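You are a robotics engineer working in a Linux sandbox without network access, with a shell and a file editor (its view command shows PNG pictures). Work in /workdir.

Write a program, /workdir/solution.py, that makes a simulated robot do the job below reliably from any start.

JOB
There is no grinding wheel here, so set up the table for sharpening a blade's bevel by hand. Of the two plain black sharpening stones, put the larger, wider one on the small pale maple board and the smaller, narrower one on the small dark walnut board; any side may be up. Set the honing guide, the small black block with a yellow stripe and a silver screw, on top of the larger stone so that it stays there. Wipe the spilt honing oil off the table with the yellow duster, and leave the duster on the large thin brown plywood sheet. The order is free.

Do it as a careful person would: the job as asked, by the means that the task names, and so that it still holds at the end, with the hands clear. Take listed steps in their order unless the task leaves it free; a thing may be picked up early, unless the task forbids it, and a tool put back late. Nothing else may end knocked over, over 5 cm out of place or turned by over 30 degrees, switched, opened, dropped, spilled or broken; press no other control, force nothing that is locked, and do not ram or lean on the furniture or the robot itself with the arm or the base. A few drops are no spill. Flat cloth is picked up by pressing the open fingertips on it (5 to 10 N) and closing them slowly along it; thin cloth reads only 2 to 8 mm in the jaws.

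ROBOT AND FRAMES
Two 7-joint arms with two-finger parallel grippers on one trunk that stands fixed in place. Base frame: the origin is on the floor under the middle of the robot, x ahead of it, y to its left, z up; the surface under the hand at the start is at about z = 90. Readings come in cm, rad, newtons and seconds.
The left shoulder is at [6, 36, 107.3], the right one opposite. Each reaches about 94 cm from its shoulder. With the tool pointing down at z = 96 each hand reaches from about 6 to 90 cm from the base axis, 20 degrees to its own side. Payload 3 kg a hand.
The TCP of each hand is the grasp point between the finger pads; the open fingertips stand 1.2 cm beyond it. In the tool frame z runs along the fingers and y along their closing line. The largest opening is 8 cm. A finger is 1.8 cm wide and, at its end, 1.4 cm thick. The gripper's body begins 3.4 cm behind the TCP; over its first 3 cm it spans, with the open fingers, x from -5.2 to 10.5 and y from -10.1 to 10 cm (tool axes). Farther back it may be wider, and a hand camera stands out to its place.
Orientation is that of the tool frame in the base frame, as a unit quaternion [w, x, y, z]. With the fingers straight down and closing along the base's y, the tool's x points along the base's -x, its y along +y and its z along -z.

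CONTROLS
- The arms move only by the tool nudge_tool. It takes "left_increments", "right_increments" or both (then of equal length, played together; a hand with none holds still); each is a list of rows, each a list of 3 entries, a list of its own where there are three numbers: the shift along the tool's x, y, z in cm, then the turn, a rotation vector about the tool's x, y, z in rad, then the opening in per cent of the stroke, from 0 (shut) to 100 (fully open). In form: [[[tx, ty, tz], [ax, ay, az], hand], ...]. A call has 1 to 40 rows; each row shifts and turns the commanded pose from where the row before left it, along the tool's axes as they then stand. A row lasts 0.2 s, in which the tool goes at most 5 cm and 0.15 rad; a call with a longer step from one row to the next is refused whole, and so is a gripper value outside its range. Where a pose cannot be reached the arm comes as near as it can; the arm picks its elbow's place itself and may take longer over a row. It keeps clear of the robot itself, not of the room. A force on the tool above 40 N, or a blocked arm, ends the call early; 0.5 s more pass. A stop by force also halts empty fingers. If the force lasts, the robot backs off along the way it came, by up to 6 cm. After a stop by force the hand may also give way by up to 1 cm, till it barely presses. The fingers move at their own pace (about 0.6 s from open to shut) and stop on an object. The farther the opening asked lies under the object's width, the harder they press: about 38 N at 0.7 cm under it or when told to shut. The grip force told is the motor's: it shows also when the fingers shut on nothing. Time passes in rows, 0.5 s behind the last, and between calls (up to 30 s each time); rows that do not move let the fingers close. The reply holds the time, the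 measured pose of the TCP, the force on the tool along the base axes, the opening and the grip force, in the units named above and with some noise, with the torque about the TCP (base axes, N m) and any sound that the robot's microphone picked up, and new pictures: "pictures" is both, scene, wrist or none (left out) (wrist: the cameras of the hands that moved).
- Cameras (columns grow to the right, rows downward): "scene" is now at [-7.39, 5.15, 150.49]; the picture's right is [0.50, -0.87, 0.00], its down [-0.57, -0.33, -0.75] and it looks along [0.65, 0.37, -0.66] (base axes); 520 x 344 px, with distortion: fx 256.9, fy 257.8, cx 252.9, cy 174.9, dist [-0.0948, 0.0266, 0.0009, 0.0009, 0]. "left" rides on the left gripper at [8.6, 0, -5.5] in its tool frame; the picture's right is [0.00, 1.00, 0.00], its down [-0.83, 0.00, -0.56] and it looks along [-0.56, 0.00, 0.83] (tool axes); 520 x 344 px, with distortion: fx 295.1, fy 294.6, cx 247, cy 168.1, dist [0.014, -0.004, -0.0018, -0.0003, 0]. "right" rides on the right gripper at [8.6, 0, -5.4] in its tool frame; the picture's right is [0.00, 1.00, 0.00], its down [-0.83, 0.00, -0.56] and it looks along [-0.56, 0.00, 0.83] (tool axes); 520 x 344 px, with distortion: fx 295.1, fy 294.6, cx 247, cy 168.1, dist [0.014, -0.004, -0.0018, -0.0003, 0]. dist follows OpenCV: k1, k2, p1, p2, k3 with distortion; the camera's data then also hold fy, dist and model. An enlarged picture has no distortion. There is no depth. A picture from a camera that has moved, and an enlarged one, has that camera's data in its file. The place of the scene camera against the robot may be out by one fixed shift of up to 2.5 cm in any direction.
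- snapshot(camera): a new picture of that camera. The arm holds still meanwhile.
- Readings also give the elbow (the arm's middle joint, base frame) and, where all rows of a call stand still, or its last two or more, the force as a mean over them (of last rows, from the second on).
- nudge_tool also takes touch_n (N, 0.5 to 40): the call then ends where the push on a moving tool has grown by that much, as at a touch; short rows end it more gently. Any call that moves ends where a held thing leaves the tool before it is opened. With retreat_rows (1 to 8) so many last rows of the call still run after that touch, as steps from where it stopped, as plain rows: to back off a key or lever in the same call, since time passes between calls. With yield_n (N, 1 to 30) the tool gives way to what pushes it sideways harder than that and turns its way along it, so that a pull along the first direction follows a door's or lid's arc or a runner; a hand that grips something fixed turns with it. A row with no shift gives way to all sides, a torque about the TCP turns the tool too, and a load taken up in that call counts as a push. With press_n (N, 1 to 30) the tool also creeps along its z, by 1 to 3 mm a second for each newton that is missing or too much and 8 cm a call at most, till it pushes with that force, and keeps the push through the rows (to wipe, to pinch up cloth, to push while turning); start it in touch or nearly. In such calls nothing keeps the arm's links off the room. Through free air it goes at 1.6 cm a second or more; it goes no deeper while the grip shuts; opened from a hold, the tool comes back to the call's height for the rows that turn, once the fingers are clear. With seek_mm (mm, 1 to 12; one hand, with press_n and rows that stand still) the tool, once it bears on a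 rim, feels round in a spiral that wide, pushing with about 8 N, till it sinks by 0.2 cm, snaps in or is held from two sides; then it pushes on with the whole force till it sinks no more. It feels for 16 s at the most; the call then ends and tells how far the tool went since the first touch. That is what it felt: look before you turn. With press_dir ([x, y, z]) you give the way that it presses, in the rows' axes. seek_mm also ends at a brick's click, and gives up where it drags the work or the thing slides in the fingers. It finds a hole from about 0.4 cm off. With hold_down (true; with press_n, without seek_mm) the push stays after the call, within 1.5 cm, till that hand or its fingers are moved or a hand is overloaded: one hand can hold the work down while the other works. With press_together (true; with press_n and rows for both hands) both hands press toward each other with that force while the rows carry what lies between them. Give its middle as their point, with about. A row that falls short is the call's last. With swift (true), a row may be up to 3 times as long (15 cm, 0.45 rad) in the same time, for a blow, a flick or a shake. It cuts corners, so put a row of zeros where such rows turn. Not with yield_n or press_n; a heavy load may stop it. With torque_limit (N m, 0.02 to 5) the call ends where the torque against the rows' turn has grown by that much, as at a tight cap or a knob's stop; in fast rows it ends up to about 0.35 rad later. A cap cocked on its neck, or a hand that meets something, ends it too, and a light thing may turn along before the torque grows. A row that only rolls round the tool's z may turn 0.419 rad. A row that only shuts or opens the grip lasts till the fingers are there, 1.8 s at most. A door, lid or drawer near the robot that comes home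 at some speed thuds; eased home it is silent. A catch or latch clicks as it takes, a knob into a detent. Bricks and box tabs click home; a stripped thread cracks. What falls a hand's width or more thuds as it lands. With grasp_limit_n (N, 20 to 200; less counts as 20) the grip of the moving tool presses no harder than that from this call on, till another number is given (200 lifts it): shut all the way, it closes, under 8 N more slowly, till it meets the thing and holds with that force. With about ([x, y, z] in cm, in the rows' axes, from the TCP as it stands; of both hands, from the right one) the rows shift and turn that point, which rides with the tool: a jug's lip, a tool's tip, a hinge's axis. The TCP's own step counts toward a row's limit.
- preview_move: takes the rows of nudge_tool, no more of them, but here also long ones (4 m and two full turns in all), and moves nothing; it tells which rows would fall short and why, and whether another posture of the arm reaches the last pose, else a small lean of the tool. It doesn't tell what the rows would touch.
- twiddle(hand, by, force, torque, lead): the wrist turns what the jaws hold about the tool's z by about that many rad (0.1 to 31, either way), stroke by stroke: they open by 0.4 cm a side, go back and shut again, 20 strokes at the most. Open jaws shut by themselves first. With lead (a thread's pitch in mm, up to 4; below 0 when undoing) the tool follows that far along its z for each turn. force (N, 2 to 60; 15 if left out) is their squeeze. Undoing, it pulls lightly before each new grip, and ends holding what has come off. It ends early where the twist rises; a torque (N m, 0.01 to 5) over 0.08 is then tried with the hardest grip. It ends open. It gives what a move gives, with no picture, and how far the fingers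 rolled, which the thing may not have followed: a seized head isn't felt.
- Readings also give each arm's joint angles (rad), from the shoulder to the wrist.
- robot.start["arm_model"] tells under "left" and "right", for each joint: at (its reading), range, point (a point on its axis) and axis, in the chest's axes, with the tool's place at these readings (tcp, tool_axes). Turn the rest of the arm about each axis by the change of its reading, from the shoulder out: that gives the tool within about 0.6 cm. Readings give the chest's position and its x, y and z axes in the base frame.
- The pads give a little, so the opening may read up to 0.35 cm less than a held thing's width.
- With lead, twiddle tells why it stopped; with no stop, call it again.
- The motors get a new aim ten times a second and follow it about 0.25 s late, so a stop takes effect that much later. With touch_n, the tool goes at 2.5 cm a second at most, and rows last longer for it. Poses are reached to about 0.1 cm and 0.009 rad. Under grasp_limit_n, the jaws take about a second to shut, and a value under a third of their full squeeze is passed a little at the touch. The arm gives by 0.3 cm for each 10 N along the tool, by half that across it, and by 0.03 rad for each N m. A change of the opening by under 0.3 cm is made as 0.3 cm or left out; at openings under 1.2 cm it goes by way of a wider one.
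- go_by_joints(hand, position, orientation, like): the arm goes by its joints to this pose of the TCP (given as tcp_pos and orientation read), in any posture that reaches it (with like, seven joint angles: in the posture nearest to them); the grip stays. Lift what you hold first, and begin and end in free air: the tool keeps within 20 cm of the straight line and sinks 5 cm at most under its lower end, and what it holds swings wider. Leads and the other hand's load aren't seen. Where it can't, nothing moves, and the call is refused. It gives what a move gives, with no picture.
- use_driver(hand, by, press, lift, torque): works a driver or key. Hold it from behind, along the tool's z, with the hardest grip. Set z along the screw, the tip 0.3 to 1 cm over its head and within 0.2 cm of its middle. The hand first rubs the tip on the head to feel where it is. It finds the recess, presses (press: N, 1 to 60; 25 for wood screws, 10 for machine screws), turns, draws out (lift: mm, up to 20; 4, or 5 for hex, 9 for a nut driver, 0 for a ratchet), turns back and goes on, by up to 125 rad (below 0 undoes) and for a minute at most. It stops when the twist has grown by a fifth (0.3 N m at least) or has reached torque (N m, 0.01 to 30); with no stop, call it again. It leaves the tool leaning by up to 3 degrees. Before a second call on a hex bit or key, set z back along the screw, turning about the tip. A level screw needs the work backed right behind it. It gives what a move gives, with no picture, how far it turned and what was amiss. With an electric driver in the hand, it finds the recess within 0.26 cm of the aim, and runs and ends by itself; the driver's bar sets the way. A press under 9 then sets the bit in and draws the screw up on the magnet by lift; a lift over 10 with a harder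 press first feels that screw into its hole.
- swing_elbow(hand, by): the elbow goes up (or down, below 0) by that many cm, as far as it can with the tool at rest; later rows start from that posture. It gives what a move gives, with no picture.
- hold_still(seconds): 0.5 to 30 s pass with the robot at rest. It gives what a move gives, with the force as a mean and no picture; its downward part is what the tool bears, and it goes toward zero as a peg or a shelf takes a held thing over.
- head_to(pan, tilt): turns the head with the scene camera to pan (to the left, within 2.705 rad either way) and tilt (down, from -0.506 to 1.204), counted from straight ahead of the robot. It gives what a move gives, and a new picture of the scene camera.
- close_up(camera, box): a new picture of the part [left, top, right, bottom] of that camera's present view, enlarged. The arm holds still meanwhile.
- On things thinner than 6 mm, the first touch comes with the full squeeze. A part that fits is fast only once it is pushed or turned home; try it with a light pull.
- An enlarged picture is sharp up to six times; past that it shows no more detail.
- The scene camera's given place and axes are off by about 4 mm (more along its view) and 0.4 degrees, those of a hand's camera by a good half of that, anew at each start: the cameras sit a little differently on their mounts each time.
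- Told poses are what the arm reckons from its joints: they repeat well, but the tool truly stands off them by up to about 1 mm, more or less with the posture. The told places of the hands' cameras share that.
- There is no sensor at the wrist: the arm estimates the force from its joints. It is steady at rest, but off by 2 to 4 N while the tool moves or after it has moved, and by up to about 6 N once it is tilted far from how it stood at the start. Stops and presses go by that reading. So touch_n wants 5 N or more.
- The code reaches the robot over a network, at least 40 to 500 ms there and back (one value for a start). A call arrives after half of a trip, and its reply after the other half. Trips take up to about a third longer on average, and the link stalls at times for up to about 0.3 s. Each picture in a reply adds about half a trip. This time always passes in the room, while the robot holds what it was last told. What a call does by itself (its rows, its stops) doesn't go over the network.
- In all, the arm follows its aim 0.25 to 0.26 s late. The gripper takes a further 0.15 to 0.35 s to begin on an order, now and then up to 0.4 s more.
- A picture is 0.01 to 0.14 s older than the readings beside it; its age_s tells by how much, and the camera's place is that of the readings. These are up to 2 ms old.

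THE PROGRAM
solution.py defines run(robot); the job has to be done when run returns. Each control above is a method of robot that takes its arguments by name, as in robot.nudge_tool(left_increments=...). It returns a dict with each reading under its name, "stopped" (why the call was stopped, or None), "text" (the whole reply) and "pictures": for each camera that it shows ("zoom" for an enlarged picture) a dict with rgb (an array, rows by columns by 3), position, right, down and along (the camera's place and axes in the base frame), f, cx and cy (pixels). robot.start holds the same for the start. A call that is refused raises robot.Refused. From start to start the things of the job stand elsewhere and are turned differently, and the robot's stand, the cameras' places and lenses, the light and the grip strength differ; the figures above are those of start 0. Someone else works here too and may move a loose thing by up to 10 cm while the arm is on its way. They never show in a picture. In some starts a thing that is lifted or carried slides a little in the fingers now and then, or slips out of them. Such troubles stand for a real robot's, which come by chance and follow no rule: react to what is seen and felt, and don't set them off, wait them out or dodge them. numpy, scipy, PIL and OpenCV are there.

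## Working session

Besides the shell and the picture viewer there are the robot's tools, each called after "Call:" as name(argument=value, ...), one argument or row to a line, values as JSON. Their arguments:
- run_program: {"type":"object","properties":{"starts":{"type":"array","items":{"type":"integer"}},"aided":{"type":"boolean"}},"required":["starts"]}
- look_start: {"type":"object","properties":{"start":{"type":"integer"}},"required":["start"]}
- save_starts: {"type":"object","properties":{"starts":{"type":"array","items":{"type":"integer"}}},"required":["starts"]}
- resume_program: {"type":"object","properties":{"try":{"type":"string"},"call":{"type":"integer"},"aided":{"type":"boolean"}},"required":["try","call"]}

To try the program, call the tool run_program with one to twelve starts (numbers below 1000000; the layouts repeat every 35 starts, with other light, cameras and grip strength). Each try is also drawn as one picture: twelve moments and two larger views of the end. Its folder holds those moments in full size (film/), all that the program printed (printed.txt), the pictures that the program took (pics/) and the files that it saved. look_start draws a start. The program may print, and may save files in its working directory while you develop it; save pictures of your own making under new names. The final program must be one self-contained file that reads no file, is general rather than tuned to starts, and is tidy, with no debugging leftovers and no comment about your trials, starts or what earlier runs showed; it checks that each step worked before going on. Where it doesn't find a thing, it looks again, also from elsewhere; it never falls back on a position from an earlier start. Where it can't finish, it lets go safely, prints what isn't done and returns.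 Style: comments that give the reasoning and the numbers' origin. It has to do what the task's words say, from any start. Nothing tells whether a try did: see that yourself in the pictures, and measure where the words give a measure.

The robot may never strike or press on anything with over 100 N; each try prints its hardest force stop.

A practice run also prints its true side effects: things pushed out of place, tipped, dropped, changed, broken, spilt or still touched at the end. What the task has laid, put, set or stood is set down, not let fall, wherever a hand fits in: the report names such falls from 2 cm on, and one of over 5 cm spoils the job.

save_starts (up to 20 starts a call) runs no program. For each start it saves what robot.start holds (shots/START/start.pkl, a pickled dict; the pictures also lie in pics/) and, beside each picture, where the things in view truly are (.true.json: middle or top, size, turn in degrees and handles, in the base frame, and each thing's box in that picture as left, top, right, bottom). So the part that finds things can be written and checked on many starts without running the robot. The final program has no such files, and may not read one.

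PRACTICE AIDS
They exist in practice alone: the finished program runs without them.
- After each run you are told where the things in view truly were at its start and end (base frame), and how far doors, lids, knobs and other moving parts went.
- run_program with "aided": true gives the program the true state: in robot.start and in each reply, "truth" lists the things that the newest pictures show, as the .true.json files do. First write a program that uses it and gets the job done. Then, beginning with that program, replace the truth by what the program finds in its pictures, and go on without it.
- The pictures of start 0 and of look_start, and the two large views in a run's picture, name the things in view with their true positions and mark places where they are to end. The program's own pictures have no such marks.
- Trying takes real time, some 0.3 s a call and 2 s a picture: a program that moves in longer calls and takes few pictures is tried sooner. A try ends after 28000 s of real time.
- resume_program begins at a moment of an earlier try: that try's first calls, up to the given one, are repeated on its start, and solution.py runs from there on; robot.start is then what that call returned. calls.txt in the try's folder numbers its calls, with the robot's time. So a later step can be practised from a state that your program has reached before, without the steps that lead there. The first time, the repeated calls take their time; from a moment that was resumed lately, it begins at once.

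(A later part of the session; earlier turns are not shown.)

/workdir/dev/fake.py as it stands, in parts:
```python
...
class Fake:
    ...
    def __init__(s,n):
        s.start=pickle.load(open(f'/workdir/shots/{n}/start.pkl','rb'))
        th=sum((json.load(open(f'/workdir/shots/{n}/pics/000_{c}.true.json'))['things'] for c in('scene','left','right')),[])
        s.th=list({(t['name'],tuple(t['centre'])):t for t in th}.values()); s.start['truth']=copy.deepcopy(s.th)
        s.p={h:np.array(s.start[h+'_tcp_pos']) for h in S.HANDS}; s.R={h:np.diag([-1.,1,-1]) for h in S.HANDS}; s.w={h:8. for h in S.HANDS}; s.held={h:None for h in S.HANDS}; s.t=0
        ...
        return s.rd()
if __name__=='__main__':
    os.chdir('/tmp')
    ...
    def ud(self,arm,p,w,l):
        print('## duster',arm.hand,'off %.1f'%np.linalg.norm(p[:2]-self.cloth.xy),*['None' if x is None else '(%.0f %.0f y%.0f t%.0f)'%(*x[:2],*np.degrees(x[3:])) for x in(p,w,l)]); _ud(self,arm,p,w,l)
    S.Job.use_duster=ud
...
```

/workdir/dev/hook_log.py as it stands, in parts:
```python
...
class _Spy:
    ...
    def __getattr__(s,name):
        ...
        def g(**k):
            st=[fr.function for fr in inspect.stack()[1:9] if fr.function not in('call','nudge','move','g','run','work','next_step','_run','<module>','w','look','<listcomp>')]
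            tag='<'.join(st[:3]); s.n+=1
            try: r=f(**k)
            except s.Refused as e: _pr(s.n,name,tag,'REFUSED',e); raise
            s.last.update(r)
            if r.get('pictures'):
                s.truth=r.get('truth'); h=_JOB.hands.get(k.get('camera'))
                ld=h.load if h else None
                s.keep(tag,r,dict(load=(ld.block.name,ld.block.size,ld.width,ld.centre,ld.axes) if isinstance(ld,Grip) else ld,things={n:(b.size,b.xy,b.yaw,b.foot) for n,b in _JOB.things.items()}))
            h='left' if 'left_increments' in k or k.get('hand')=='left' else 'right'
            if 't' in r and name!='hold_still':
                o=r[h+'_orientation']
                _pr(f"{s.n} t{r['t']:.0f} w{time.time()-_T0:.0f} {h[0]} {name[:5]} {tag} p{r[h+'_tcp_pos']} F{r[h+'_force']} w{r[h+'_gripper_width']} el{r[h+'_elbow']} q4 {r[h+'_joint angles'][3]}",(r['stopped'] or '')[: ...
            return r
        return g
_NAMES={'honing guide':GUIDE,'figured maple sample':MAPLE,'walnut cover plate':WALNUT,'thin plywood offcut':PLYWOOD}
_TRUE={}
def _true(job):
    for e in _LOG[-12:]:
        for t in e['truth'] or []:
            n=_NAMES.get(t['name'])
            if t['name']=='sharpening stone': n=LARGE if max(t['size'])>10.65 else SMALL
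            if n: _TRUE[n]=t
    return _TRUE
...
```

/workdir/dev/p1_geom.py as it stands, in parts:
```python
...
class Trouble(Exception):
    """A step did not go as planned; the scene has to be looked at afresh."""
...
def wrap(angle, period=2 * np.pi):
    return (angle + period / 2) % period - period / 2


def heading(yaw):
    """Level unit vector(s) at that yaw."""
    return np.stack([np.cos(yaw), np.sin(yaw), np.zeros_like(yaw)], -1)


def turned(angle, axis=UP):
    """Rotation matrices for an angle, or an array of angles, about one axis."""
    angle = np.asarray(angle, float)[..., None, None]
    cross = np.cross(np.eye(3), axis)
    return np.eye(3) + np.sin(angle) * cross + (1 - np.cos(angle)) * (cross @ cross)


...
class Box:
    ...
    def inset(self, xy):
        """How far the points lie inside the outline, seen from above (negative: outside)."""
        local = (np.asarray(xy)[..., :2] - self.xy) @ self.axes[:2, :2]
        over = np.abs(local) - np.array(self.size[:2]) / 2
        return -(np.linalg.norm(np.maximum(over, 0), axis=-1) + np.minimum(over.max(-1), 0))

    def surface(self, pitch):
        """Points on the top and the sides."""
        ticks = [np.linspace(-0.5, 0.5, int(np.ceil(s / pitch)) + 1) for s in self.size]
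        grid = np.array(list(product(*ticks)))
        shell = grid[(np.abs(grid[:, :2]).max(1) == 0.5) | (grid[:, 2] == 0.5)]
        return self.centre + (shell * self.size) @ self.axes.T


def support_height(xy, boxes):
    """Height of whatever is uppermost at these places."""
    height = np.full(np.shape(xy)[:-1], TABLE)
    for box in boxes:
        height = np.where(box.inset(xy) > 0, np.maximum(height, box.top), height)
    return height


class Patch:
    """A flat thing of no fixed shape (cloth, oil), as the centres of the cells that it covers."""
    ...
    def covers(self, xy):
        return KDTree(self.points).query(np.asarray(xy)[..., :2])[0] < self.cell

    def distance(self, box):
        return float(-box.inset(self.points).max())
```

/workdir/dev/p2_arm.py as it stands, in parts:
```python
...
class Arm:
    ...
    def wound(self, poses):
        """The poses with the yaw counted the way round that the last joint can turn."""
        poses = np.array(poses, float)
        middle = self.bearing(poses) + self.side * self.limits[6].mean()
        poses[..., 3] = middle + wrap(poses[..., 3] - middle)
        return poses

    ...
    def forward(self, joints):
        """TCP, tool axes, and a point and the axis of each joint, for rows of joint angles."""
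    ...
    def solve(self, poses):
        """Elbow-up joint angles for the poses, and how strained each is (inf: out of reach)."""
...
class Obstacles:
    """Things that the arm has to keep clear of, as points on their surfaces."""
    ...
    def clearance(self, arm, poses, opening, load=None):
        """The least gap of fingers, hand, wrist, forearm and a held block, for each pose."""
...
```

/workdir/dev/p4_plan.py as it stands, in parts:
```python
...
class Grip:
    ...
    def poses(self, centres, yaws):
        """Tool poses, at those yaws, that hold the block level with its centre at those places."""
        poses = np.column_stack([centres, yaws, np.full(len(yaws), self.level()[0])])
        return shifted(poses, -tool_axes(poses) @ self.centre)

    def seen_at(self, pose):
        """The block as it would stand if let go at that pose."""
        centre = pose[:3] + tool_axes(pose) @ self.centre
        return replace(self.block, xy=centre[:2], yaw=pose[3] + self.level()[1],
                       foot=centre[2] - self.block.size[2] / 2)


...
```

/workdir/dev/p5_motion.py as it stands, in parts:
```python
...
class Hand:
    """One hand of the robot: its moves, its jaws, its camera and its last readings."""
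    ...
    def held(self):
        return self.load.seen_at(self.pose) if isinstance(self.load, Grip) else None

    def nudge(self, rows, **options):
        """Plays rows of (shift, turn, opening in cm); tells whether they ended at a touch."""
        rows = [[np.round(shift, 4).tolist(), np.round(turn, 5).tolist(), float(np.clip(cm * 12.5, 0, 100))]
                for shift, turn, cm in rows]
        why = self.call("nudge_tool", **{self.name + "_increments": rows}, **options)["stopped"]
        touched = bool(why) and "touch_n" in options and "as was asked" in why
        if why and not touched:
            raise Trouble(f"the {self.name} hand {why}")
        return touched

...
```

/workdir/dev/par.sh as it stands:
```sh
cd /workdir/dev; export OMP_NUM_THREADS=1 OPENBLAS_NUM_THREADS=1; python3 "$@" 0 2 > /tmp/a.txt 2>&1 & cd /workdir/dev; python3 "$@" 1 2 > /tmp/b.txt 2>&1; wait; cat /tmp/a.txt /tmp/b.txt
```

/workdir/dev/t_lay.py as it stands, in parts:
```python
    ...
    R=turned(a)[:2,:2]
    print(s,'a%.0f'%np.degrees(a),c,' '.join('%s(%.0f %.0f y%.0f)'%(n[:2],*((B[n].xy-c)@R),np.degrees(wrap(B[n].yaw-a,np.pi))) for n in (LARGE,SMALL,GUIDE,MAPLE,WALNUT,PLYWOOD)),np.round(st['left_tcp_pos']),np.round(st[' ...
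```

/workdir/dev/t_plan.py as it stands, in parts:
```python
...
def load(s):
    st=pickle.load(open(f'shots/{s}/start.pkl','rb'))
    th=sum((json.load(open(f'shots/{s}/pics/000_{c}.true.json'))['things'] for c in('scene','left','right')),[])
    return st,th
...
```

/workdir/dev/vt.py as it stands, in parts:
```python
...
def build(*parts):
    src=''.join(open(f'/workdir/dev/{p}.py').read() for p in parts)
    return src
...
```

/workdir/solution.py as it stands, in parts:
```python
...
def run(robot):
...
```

```bash
cd /workdir/dev; cat > fake2.py <<'E'
"""Kinematic stand-in with random layouts; vision replaced by truth + noise."""
import sys,json,pickle,copy,os,time,io,contextlib,types,traceback
import numpy as np
from scipy.spatial.transform import Rotation as Rot
S=types.ModuleType('S'); sys.modules['S']=S
exec(compile(''.join(open(f'/workdir/dev/{p}.py').read() for p in 'p1_geom p2_arm p3_vision p4_plan p5_motion p6_job'.split()),'sol','exec'),S.__dict__)
from S import *
NM={'honing guide':GUIDE,'figured maple sample':MAPLE,'walnut cover plate':WALNUT,'thin plywood offcut':PLYWOOD}
STANDS=[(0,(57.2,70),0),(0,(52.2,70),8),(0,(47.2,75.2),18),(0,(42.2,80),12),(0,(42.2,80),4),(0,(57.2,80),7)]+[(-45,(93.5,26.7),k) for k in(1,3,9,11,14)]+[(-45,(93.5,5.5),k) for k in(13,16,19)]+[(-45,(93.5,16),2)]
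def square(c,yaw,h=10.8):
    g=np.array(list(product(np.arange(-h,h,.4),repeat=2))); return Patch(c+g@turned(yaw)[:2,:2].T,.4)
def disc(c,r):
    g=np.array(list(product(np.arange(-r,r,.4),repeat=2))); return Patch(c+g[np.hypot(*g.T)<r],.4)
def apart(a,b,gap):
    return max(a.inset(b.surface(.7)).max(),b.inset(a.surface(.7)).max())<-gap
class Fake:
    class Refused(Exception): pass
    def __init__(s,n):
        s.rng=r=np.random.default_rng(n); s.notes=[]; s.B={}
        if n<20:
            k=n; th=sum((json.load(open(f'/workdir/shots/{n}/pics/000_{c}.true.json'))['things'] for c in('scene','left','right')),[])
            for t in th:
                name=NM.get(t['name']) or (t['name']=='sharpening stone' and (LARGE if max(t['size'])>10.65 else SMALL))
                if name: s.B[name]=Box(name,{**BOARD_SIZE,**BLOCK_SIZE}[name],np.array(t['centre'][:2]),np.radians(t['yaw']+90*(name in BOARD_SIZE)),90.)
                if 'duster' in t['name']: c=np.array(t['centre'][:2]); a=0 if c[1]>50 else -45
        else: a,c,k=STANDS[r.integers(len(STANDS))]
        s.a=a=np.radians(a); s.c=c=np.array(c); s.R0=R=turned(a)[:2,:2]; s.cloth=square(c,a+.15); s.oil=disc(c+R@(-15.4,-18.5)+R@(-1,1),3.1)
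        while n>=20 and len(s.B)<6:
            s.B={}
            for name,lo,hi in ((PLYWOOD,(-1,-67),(6,-59)),(MAPLE,(-7,-43),(12,-29)),(WALNUT,(0,-28),(12,-14)),(LARGE,(-21,-68),(4,-9)),(SMALL,(-21,-68),(2,-9)),(GUIDE,(-21,-68),(-4,-35))):
                for _ in range(50):
                    yaw=r.uniform(0,np.pi) if name!=PLYWOOD else r.choice([0,np.pi/2,np.pi/2])+r.normal(0,.05)
                    b=Box(name,{**BOARD_SIZE,**BLOCK_SIZE}[name],c+R@r.uniform(lo,hi),a+yaw,90.)
                    if all(apart(b,o,1.5) for o in s.B.values()) and s.oil.distance(b)>1 and (name in BOARD_SIZE or s.cloth.distance(b)>1): s.B[name]=b; break
        s.start=pickle.load(open(f'/workdir/shots/{k}/start.pkl','rb')); s.arms={h:Arm(s.start,h) for h in HANDS}
        s.p={h:np.array(s.start[h+'_tcp_pos']) for h in HANDS}; s.R={h:np.diag([-1.,1,-1]) for h in HANDS}; s.w={h:8. for h in HANDS}; s.held={h:None for h in HANDS}; s.t=0
        s.slip=r.uniform(5,200) if n>=1000 and r.random()<.6 else 1e9; s.mover=r.integers(1,12) if n>=1000 and r.random()<.6 else -1; s.down=None
    def note(s,t):
        if t not in s.notes: s.notes.append(t); print('!',t)
    def on_table(s,xy):
        x,y=(xy-s.c)@s.R0; return -22<x<16 and -69<y<15
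    def rd(s,stopped=None):
        r={'t':s.t,'stopped':stopped,'text':''}
        for h in HANDS:
            q=Rot.from_matrix(s.R[h]).as_quat()
            r.update({h+'_tcp_pos':s.p[h].round(2).tolist(),h+'_orientation':[q[3],*q[:3]],h+'_gripper_width':round(s.w[h],2)})
        return r
    def hold_still(s,seconds): return s.rd()
    def pose(s,h):
        A=s.R[h]; yaw=np.arctan2(-A[0,1],A[1,1]); return s.arms[h].wound([*s.p[h],yaw,np.arctan2(A[:,2]@heading(yaw),-A[2,2])])
    def go_by_joints(s,hand,position,orientation,like):
        s.p[hand]=np.array(position); s.R[hand]=Rot.from_quat([*orientation[1:],orientation[0]]).as_matrix(); s.t+=3
        s.check(hand,[s.pose(hand)])
        if position[2]<125:
            s.mover-=1
            if s.mover==0: s.move_thing()
        return s.rd()
    def move_thing(s):
        name=s.rng.choice(list(s.B)); b=s.B[name]
        if b.foot>90 or any(o.foot>90 and b.inset(o.xy)>0 for o in s.B.values()) or s.cloth.distance(b)<0: return
        for _ in range(30):
            m=replace(b,xy=b.xy+s.rng.uniform(4,10)*heading(s.rng.uniform(0,7))[:2])
            if s.on_table(m.xy) and all(apart(m,o,1.) for o in s.B.values() if o is not b) and s.cloth.distance(m)>1 and (not s.oil.area or s.oil.distance(m)>1):
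                s.B[name]=m; print('# moved',name[:2]); return
    def check(s,h,poses):
        arm=s.arms[h]; poses=np.array(poses); J,c=arm.solve(poses); tcp=arm.forward(J)[0]
        if np.linalg.norm(tcp-poses[:,:3],axis=1).max()>1.5: s.note('REACH')
        elif np.isinf(c).any(): s.note('elbow/limit')
        o=s.arms['left' if h=='right' else 'right']
        if o.distance(poses).min()<24.8: s.note('SHOULDER %.0f'%o.distance(poses).min())
        if np.linalg.norm(poses[:,:2]-s.p[o.hand][:2],axis=1).min()<27: s.note('HANDS')
        hn=s.held[h] and s.held[h][0]
        bl=[b for b in s.B.values() if b.name!=hn and b.name in BLOCK_SIZE and b.name!=s.near(h)]
        if bl and Obstacles(bl).clearance(arm,poses,s.w[h]).min()<-.1: s.note('HIT')
    def near(s,h):
        return min(BLOCK_SIZE,key=lambda n:np.linalg.norm(s.B[n].centre+[0,0,s.B[n].size[2]/2]-s.p[h]))
    def drop(s,h,slip):
        name=s.held[h][0]; s.held[h]=None; r=s.rng
        if name==DUSTER:
            xy=s.p[h][:2] if s.down is None or slip else .45*s.p[h][:2]+.55*s.down
            s.cloth=disc(xy+r.normal(0,1.3,2),r.uniform(6,7.7)); return
        b=s.B[name]; others=[o for o in s.B.values() if o.name!=name]
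        if slip:
            x,y,z=BLOCK_SIZE[name]
            for k in range(200):
                size=[(x,y,z),(z,x,y),(y,z,x)][r.integers(3) if name==GUIDE or r.random()<.5 else 0]
                m=replace(b,size=size,xy=b.xy+r.normal(0,2+k*.05,2),yaw=r.uniform(0,3.2),foot=90.)
                on=[o for o in others if not apart(m,o,0.1)]
                if s.on_table(m.xy) and (not on or len(on)==1 and on[0].name in BOARD_SIZE and on[0].inset(m.xy)>1.5): break
            b=m; others=[o for o in others if o.name in BOARD_SIZE]
        s.B[name]=replace(b,foot=float(support_height(b.xy,[o for o in others if o.top<b.foot+3])))
    def nudge_tool(s,**k):
        h='left' if 'left_increments' in k else 'right'; rows=k[h+'_increments']; assert 0<len(rows)<=40; s.t+=.7; poses=[]; why=None
        for d,a,g in rows:
            assert np.linalg.norm(d)<=5 and np.linalg.norm(a)<=.15
            s.t+=.2; s.p[h]=s.p[h]+s.R[h]@d; s.R[h]=s.R[h]@Rot.from_rotvec(a).as_matrix(); w=g/12.5; poses.append(s.pose(h))
            if s.held[h] is None and w<s.w[h]:
                for n in BLOCK_SIZE:
                    b=s.B[n]
                    if np.linalg.norm(s.p[h][:2]-b.xy)<1.9 and b.foot<s.p[h][2]<b.top:
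                        al=s.R[h][:,1]@b.axes; wd=b.size[np.abs(al).argmax()]
                        if w<wd:
                            b=replace(b,yaw=b.yaw+wrap(poses[-1][3]-b.yaw,np.pi/2)); s.held[h]=(n,((b.centre-s.p[h])@s.R[h])*(1,0,1),s.R[h].T@b.axes,wd)
                if 'press_n' in k and w<.8 and s.cloth.covers(s.p[h]):
                    s.held[h]=(DUSTER,None,None,.8); s.hang=np.linalg.norm(s.cloth.points-s.p[h][:2],axis=1).max() if s.cloth.area>300 else 17
            if s.held[h] and w>s.held[h][3]: s.drop(h,False)
            s.w[h]=s.held[h][3] if s.held[h] else w
            if s.held[h]:
                if 'press_n' not in k and 'touch_n' not in k: s.slip-=np.linalg.norm(d)*(.3 if s.held[h][0]==DUSTER else 1)
                if s.held[h][0]==DUSTER:
                    if s.p[h][2]-s.hang>90: s.down=s.p[h][:2].copy()
                    if 'press_n' in k and s.oil.area and np.linalg.norm(s.oil.xy-s.p[h][:2])<2: s.oil=Patch([],.1)
                else:
                    n,c,A,_=s.held[h]; c=s.p[h]+s.R[h]@c; A=s.R[h]@A; b=s.B[n]; b=s.B[n]=replace(b,xy=c[:2],yaw=np.arctan2(A[1,0],A[0,0]),foot=c[2]-b.size[2]/2)
                    others=[o for o in s.B.values() if o.name!=n]; sup=support_height(b.surface(.7)[:,:2],others).max()
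                    if b.foot<sup-.02 and 'touch_n' in k: why='as was asked'; break
                    if b.foot<sup-.35: s.note('LOADHIT')
                if s.slip<0:
                    s.slip=1e9; print('# slip',s.held[h][0][:2]); s.drop(h,True); s.w[h]=0.; why='the held thing left the tool'; break
        s.check(h,poses[::2]+poses[-1:]); return s.rd(why)
    def seen(s,name,sd=.22):
        b=s.B[name]; return replace(b,xy=b.xy+s.rng.normal(0,sd,2),yaw=b.yaw+s.rng.normal(0,.04 if name in BLOCK_SIZE else .01))
    def verdict(s):
        B=s.B; out=[n[:2] for n in BLOCK_SIZE if abs(B[n].foot-B[BELONGS_ON[n]].top)>.1 or B[BELONGS_ON[n]].inset(B[n].xy)<.3]
        return out+['oil']*bool(s.oil.area)+['du']*bool(B[PLYWOOD].inset(s.cloth.xy)<4)
class NoView:
    def __init__(s,*a): pass
    def balance(s,t): return s
S.View=NoView; S.bench_tint=lambda v:0; Hand.look=lambda h:NoView()
def read(j,views,before,lenient=False):
    f=j.robot; j.things={n:f.seen(n) for n in f.B}; j.cloth=f.cloth; j.oil=f.oil; j.spill=j.spill or f.oil
    j.zone=np.zeros(PLAN.shape[:2],bool); x,y=np.moveaxis((PLAN-f.c)@f.R0,2,0); j.zone=(x>-25)&(x<17)&(y>-72)&(y<25)|(f.B[PLYWOOD].inset(PLAN)>0); return {}
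def follow(j,view,name,held):
    if j.robot.B[name].size!=j.things[name].size: raise Trouble('not there')
    j.things[name]=j.robot.seen(name,.18)
Job.read=read; Job.follow=follow; Job.duster_stayed=lambda j,v:True
Job.gone=lambda j,v,n,h:np.linalg.norm(j.robot.B[n].xy-j.things[n].xy)>2.5 and min(np.linalg.norm(j.things[n].xy-p[:2]) for p in j.robot.p.values() if p[2]<125 or 1)<20
_sd=Job.set_down
def sd(j,hand,*a):
    placing=[x for x in a if isinstance(x,np.ndarray)][0]
    print('#',hand.name[0],hand.load.block.name[:2],'park' if hand.load.seen_at(placing).foot<90.4 else 'home','t%.0f'%np.degrees(placing[4]),placing[:2].round(0)); _sd(j,hand,*a)
Job.set_down=sd; _ud=Job.use_duster
def ud(j,arm,p,w,l):
    print('# du',arm.hand[0],'off %.1f'%np.linalg.norm(p[:2]-j.cloth.xy),'wipe' if w is not None else '','lay%.0f t%.0f'%(np.linalg.norm(l[:2]-j.things[PLYWOOD].xy),np.degrees(l[4]))); _ud(j,arm,p,w,l)
Job.use_duster=ud
def one(n):
    f=Fake(n); t0=time.time(); o=io.StringIO()
    with contextlib.redirect_stdout(o):
        try: S.run(f)
        except Exception: print('CRASH',traceback.format_exc()[-700:])
    v=f.verdict(); return f"{n} {'FAIL%s'%v if v else 'ok'} t={f.t:.0f} cpu={time.time()-t0:.0f} "+' | '.join(l.replace('# ','') for l in o.getvalue().split('\n') if l)
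if __name__=='__main__':
    for n in list(eval(sys.argv[1]))[int(sys.argv[-2])::int(sys.argv[-1])]: print(one(n),flush=True)
E
sh par.sh fake2.py "[4,11,12,16,19,0]" | cut -c1-700
```

```text
4 FAIL['ho'] t=475 cpu=30 l la home t-31 [50. 43.] | du l off 0.0 wipe lay0 t0 | l sm home t-31 [50. 62.] | ! SHOULDER 25 | r ho park t-0 [33. 36.] | ! SHOULDER 23 | ! REACH | r ho park t-0 [37. 34.] | r ho park t-0 [33. 36.] | r ho park t-0 [37. 34.] | r ho park t-0 [33. 36.] | r ho park t-0 [37. 34.] | r ho park t-0 [33. 36.] | r ho park t-0 [37. 34.] | r ho park t-0 [33. 36.] | r ho park t-0 [37. 34.] | r ho park t-0 [33. 36.] | r ho park t-0 [37. 34.] | Not done: the honing guide is not on the larger stone.
12 FAIL['ho'] t=479 cpu=24 l sm home t-12 [54. 53.] | du l off 0.0 wipe lay0 t0 | l la home t-22 [38. 45.] | r ho park t-0 [30. 21.] | r ho park t-0 [30. 15.] | r ho park t-0 [30. 19.] | r ho park t-0 [30. 23.] | r ho park t-0 [30. 21.] | r ho park t-0 [30. 15.] | r ho park t-0 [30. 21.] | r ho park t-0 [30. 15.] | r ho park t-0 [30. 15.] | r ho park t-0 [30. 19.] | r ho park t-0 [30. 15.] | r ho park t-0 [30. 15.] | Not done: the honing guide is not on the larger stone.
19 ok t=245 cpu=8 du l off 6.0 wipe lay53 t0 | du r off 0.0  lay0 t0 | r sm home t-22 [83. -6.] | r la home t-31 [ 73. -26.] | r ho home t-0 [ 72. -25.]
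11 ok t=199 cpu=10 l sm home t-31 [85.  7.] | du l off 0.0 wipe lay0 t0 | r la home t-0 [66. -1.] | l ho home t-0 [66. -1.]
16 ok t=198 cpu=9 r la home t-0 [ 72. -25.] | du l off 6.0 wipe lay0 t-39 | r sm home t-22 [82. -6.] | r ho home t-0 [ 72. -25.]
0 ok t=196 cpu=9 l la home t-22 [65. 33.] | l sm home t-0 [63. 48.] | du l off 0.0 wipe lay0 t0 | l ho home t-0 [63. 33.]
```

```bash
cd /workdir && wc -l dev/*.py && cat dev/b_dev.sh dev/b_final.sh
```

```text
    53 dev/base.py
    26 dev/e1.py
    12 dev/e2.py
    57 dev/fake.py
   153 dev/fake2.py
    13 dev/hook_data.py
    60 dev/hook_log.py
    44 dev/hook_truth.py
    19 dev/lg.py
    11 dev/mont.py
   164 dev/p1_geom.py
   138 dev/p2_arm.py
     2 dev/p3_stub.py
   389 dev/p3_vision.py
   216 dev/p4_plan.py
   139 dev/p5_motion.py
   498 dev/p6_job.py
    10 dev/summ.py
     4 dev/t_c0.py
    22 dev/t_c1.py
    31 dev/t_c2.py
    26 dev/t_c3.py
    12 dev/t_c4.py
    11 dev/t_c5.py
    40 dev/t_col.py
    39 dev/t_cover.py
    21 dev/t_cover2.py
     8 dev/t_cover3.py
    14 dev/t_g2.py
    19 dev/t_guide.py
     6 dev/t_lay.py
    29 dev/t_plan.py
     7 dev/t_s.py
    13 dev/t_v1.py
    25 dev/t_v2.py
    13 dev/t_v3.py
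    15 dev/t_v4.py
    24 dev/t_v5.py
    43 dev/vt.py
  2426 total
cd /workdir; cat dev/p1_geom.py dev/p2_arm.py dev/p3_vision.py dev/p4_plan.py dev/p5_motion.py dev/p6_job.py dev/hook_log.py > solution.py
cd /workdir; cat dev/p1_geom.py dev/p2_arm.py dev/p3_vision.py dev/p4_plan.py dev/p5_motion.py dev/p6_job.py > solution.py
```

```bash
cd /workdir/dev && cat p1_geom.py p2_arm.py
```

```text
"""Set the bench up for honing: stones onto their boards, the guide onto the larger
stone, the oil wiped up and the duster left on the plywood.

The program works in a loop: see how things stand, do the next thing that is not yet
done, and look at the result. Whatever slips, falls or is moved by someone else thus
simply becomes the next thing to do. Lengths are in cm, angles in rad, forces in N.
"""
from collections import Counter
from contextlib import suppress
from dataclasses import dataclass, replace
from functools import cache
from itertools import product

import cv2
import numpy as np
from scipy import ndimage
from scipy.spatial import KDTree
from scipy.spatial.transform import Rotation

TABLE = 90.0                      # height of the bench top
UP = np.array([0.0, 0.0, 1.0])
HANDS = ("left", "right")

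# Measures of the things. The guide's is its black body; the screw stands out of that.
LARGE, SMALL, GUIDE = "larger stone", "smaller stone", "honing guide"
BLOCK_SIZE = {LARGE: (4.6, 2.6, 10.8), SMALL: (3.4, 2.6, 10.5), GUIDE: (7.0, 2.6, 3.0)}
SCREW = 1.5
MAPLE, WALNUT, PLYWOOD = "maple board", "walnut board", "plywood sheet"
BOARD_SIZE = {MAPLE: (15.0, 10.0, 1.8), WALNUT: (14.0, 9.0, 1.2), PLYWOOD: (28.0, 23.0, 0.6)}
BELONGS_ON = {LARGE: MAPLE, SMALL: WALNUT, GUIDE: LARGE}
DUSTER = "duster"
CLOTH_RADIUS = 15.5               # middle to corner of the 22 cm square duster


class Trouble(Exception):
    """A step did not go as planned; the scene has to be looked at afresh."""


# ------------------------------------------------------------------ geometry

def wrap(angle, period=2 * np.pi):
    return (angle + period / 2) % period - period / 2


def heading(yaw):
    """Level unit vector(s) at that yaw."""
    return np.stack([np.cos(yaw), np.sin(yaw), np.zeros_like(yaw)], -1)


def turned(angle, axis=UP):
    """Rotation matrices for an angle, or an array of angles, about one axis."""
    angle = np.asarray(angle, float)[..., None, None]
    cross = np.cross(np.eye(3), axis)
    return np.eye(3) + np.sin(angle) * cross + (1 - np.cos(angle)) * (cross @ cross)


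def tool_axes(pose):
    """Axes (as columns) of a tool pose, or of an array of them.

    A pose is [x, y, z, yaw, tilt]. The closing line always stays level. At tilt 0 the
    fingers point down and the camera looks toward `yaw`; a positive tilt swings the
    fingers toward `yaw`, a negative one away, which brings the camera to the upper side.
    """
    pose = np.asarray(pose, float)
    return turned(pose[..., 3]) @ turned(-pose[..., 4], [0, 1, 0]) @ np.diag([-1.0, 1.0, -1.0])


def shifted(pose, by):
    pose = np.array(pose, float)
    pose[..., :3] += by
    return pose


def backed_off(pose, distance):
    """The pose drawn back along the fingers."""
    return shifted(pose, -distance * tool_axes(pose)[..., 2])


def between(poses, step, turn):
    """The way through the poses, less the first, cut into steps of at most these sizes."""
    way = []
    for a, b in zip(poses, poses[1:]):
        parts = max(np.linalg.norm(b[:3] - a[:3]) / step, np.linalg.norm(b[3:] - a[3:]) / turn)
        way += list(np.linspace(a, b, max(1, int(np.ceil(parts))) + 1)[1:])
    return np.array(way)


CORNERS = np.array(list(product((-0.5, 0.5), repeat=3)))


@dataclass(frozen=True, eq=False)
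class Box:
    """A block or board at rest: size is (along yaw, across, up), foot its underside's height."""
    name: str
    size: tuple
    xy: np.ndarray
    yaw: float
    foot: float

    @property
    def top(self):
        return self.foot + self.size[2]

    @property
    def centre(self):
        return np.append(self.xy, self.foot + self.size[2] / 2)

    @property
    def axes(self):
        return turned(self.yaw)

    @property
    def bulk(self):
        """The box with room for the guide's screw, on whichever side that may be."""
        if self.name != GUIDE:
            return self
        size = np.array(self.size)
        axis = self.size.index(BLOCK_SIZE[GUIDE][2])
        size[axis] += SCREW if axis == 2 else 2 * SCREW
        return replace(self, size=tuple(size))

    def grown(self, margin):
        bulk = self.bulk
        return replace(bulk, name="", size=tuple(np.add(bulk.size, 2 * margin)), foot=bulk.foot - margin)

    def corners(self):
        return self.centre + (CORNERS * self.size) @ self.axes.T

    def inset(self, xy):
        """How far the points lie inside the outline, seen from above (negative: outside)."""
        local = (np.asarray(xy)[..., :2] - self.xy) @ self.axes[:2, :2]
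        over = np.abs(local) - np.array(self.size[:2]) / 2
        return -(np.linalg.norm(np.maximum(over, 0), axis=-1) + np.minimum(over.max(-1), 0))

    def surface(self, pitch):
        """Points on the top and the sides."""
        ticks = [np.linspace(-0.5, 0.5, int(np.ceil(s / pitch)) + 1) for s in self.size]
        grid = np.array(list(product(*ticks)))
        shell = grid[(np.abs(grid[:, :2]).max(1) == 0.5) | (grid[:, 2] == 0.5)]
        return self.centre + (shell * self.size) @ self.axes.T


def support_height(xy, boxes):
    """Height of whatever is uppermost at these places."""
    height = np.full(np.shape(xy)[:-1], TABLE)
    for box in boxes:
        height = np.where(box.inset(xy) > 0, np.maximum(height, box.top), height)
    return height


class Patch:
    """A flat thing of no fixed shape (cloth, oil), as the centres of the cells that it covers."""

    def __init__(self, points, cell):
        self.points, self.cell = np.reshape(points, (-1, 2)), cell
        self.area = len(self.points) * cell ** 2
        self.xy = self.points.mean(0) if self.area else None

    def covers(self, xy):
        return KDTree(self.points).query(np.asarray(xy)[..., :2])[0] < self.cell

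    def distance(self, box):
        return float(-box.inset(self.points).max())


# ------------------------------------------------------------------ reach and clearance

class Arm:
    """The kinematics of one arm, for choosing postures before anything moves."""

    # The arm is at full stretch with joint 4 at 0.47; 0.85 leaves 1.3 cm of reach in hand.
    STRAIGHTEST = 0.85
    # Shelving may stand close beside a shoulder, where the hand cameras never look, so an
    # elbow that is drawn back may swing out only about as far as the shoulder's housing.
    ELBOW_OUT = 8.0

    def __init__(self, start, hand):
        model = start["arm_model"][hand]
        chest, axes = np.array(start["chest position"]), np.array(start["chest axes"])
        self.hand, self.side = hand, 1 if hand == "left" else -1
        self.at, self.limits = np.array(model["at"]), np.array(model["range"])
        self.points = chest + np.array(model["point"]) @ axes
        self.axes = np.array(model["axis"]) @ axes
        self.axes /= np.linalg.norm(self.axes, axis=1, keepdims=True)
        self.tcp = chest + np.array(model["tcp"]) @ axes
        self.tool = (np.array(model["tool_axes"]) @ axes).T
        self.shoulder = self.points[0]

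    def bearing(self, place):
        offset = np.asarray(place)[..., :2] - self.shoulder[:2]
        return np.arctan2(offset[..., 1], offset[..., 0])

    def distance(self, place):
        return np.linalg.norm(np.asarray(place)[..., :2] - self.shoulder[:2], axis=-1)

    def wound(self, poses):
        """The poses with the yaw counted the way round that the last joint can turn."""
        poses = np.array(poses, float)
        middle = self.bearing(poses) + self.side * self.limits[6].mean()
        poses[..., 3] = middle + wrap(poses[..., 3] - middle)
        return poses

    def raised(self, pose, height):
        """The pose brought up to that height; far out it comes inward too, to stay in reach."""
        rise = max(0.0, height - pose[2])
        inward = 0.45 * rise * np.clip((self.distance(pose) - 55) / 20, 0, 1)
        return shifted(pose, rise * UP - inward * heading(self.bearing(pose)))

    def forward(self, joints):
        """TCP, tool axes, and a point and the axis of each joint, for rows of joint angles."""
        turn = np.tile(np.eye(3), (len(joints), 1, 1))
        shift = np.zeros((len(joints), 3))
        points, axes = [], []
        for i, (point, axis) in enumerate(zip(self.points, self.axes)):
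            points.append(turn @ point + shift)
            axes.append(turn @ axis)
            turn = turn @ turned(joints[:, i] - self.at[i], axis)
            shift = points[-1] - turn @ point
        return turn @ self.tcp + shift, turn @ self.tool, np.stack(points, 1), np.stack(axes, 1)

    def solve(self, poses):
        """Elbow-up joint angles for the poses, and how strained each is (inf: out of reach)."""
        poses = np.atleast_2d(poses)
        want, bearing = tool_axes(poses), self.bearing(poses)
        joints = np.tile([0.0, 0.3, 0.0, 1.7, 0.0, 1.2, 0.0], (len(poses), 1))
        joints[:, 0], joints[:, 6] = -self.side * bearing, self.side * (poses[:, 3] - bearing)
        low, high = self.limits[:, 0] + 0.12, self.limits[:, 1] - 0.12
        low[3] = self.STRAIGHTEST
        free, lever = [0, 1, 3, 4, 5, 6], 30.0    # joint 3 stays 0; 30 cm weigh as much as 1 rad
        for _ in range(25):
            tcp, tool, points, axes = self.forward(joints)
            miss = np.hstack([(poses[:, :3] - tcp) / lever,
                              0.5 * np.cross(tool, want, axis=1).sum(2)])
            jacobian = np.concatenate([np.cross(axes, tcp[:, None] - points) / lever, axes], 2)[:, free]
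            normal = jacobian @ jacobian.transpose(0, 2, 1) + 2e-3 * np.eye(6)
            step = np.linalg.solve(normal, jacobian @ miss[..., None])[..., 0]
            joints[:, free] += np.clip(step, -0.5, 0.5)
            joints = np.clip(joints, low, high)
        elbow = points[:, 3] - self.shoulder
        out = np.where(elbow[:, 0] < 5, self.side * elbow[:, 1], 0)
        room = np.minimum(joints - self.limits[:, 0], self.limits[:, 1] - joints).min(1)
        strain = (4 * np.maximum(0, 1.2 - joints[:, 3]) + 6 * np.maximum(0, 0.45 - room)
                  + 0.2 * np.maximum(0, out - 3) + 0.3 * np.abs(joints[:, 4]))
        good = (np.linalg.norm(miss, axis=1) < 0.004) & (out < self.ELBOW_OUT)
        return joints, np.where(good, strain, np.inf)


def gripper_parts(opening):
    """The gripper as boxes in the tool frame (low and high corner), from its data sheet."""
    half = opening / 2
    parts = [((-5.2, -10.1, -14.0), (5.2, 10.1, -3.4)),      # body
             ((0.0, -4.0, -12.0), (11.0, 4.0, -3.4))]        # camera and its bracket
    for side in (-1, 1):
        tip, shank = sorted((side * half, side * (half + 1.5))), sorted((side * half, side * (half + 2.8)))
        parts += [((-0.9, tip[0], -1.0), (0.9, tip[1], 1.2)),
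                  ((-1.1, shank[0], -3.4), (1.1, shank[1], -0.8))]
    return np.array(parts)


def box_gap(points, middle, size):
    """Distance of the points from an axis-parallel box (negative: inside)."""
    over = np.abs(points - middle) - np.asarray(size) / 2
    return np.linalg.norm(np.maximum(over, 0), axis=-1) + np.minimum(over.max(-1), 0)


def rod_gap(points, a, b):
    """Distance of the points from each of the stretches a[i] to b[i]."""
    run, rel = (b - a)[:, None], points[None] - a[:, None]
    share = np.clip((rel * run).sum(-1) / (run * run).sum(-1), 0, 1)
    return np.linalg.norm(rel - share[..., None] * run, axis=-1)


class Obstacles:
    """Things that the arm has to keep clear of, as points on their surfaces."""

    def __init__(self, boxes):
        clouds = [box.bulk.surface(0.9 if box.name in BLOCK_SIZE else 1.8) for box in boxes]
        self.points = np.vstack(clouds + [[[0.0, 0.0, 0.0]]])

    def clearance(self, arm, poses, opening, load=None):
        """The least gap of fingers, hand, wrist, forearm and a held block, for each pose."""
        poses = np.atleast_2d(poses)
        axes = tool_axes(poses)
        local = (self.points[None] - poses[:, None, :3]) @ axes
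        gaps = [box_gap(local, (low + high) / 2, high - low) for low, high in gripper_parts(opening)]
        if load is not None:
            gaps.append(box_gap((local - load.centre) @ load.axes, 0, load.block.bulk.size))
        _, _, joint, axis = arm.forward(arm.solve(poses)[0])
        wrist, flange = joint[:, 5], poses[:, :3] - 14 * axes[..., 2]
        for a, b, radius in ((joint[:, 3], wrist, 7.0),
                             (wrist - 7 * axis[:, 5], wrist + 7 * axis[:, 5], 6.0),
                             (flange, flange - 10 * axes[..., 2], 5.5)):
            gaps.append(rod_gap(self.points, a, b) - radius)
        return np.min([gap.min(1) for gap in gaps], axis=0)


@cache
def lowest_point(tilt):
    """How far the tilted gripper reaches below the TCP."""
    corners = np.vstack([(low + high) / 2 + CORNERS * (high - low) for low, high in gripper_parts(0.0)])
    return -(corners @ tool_axes([0, 0, 0, 0, tilt]).T)[:, 2].min()
```

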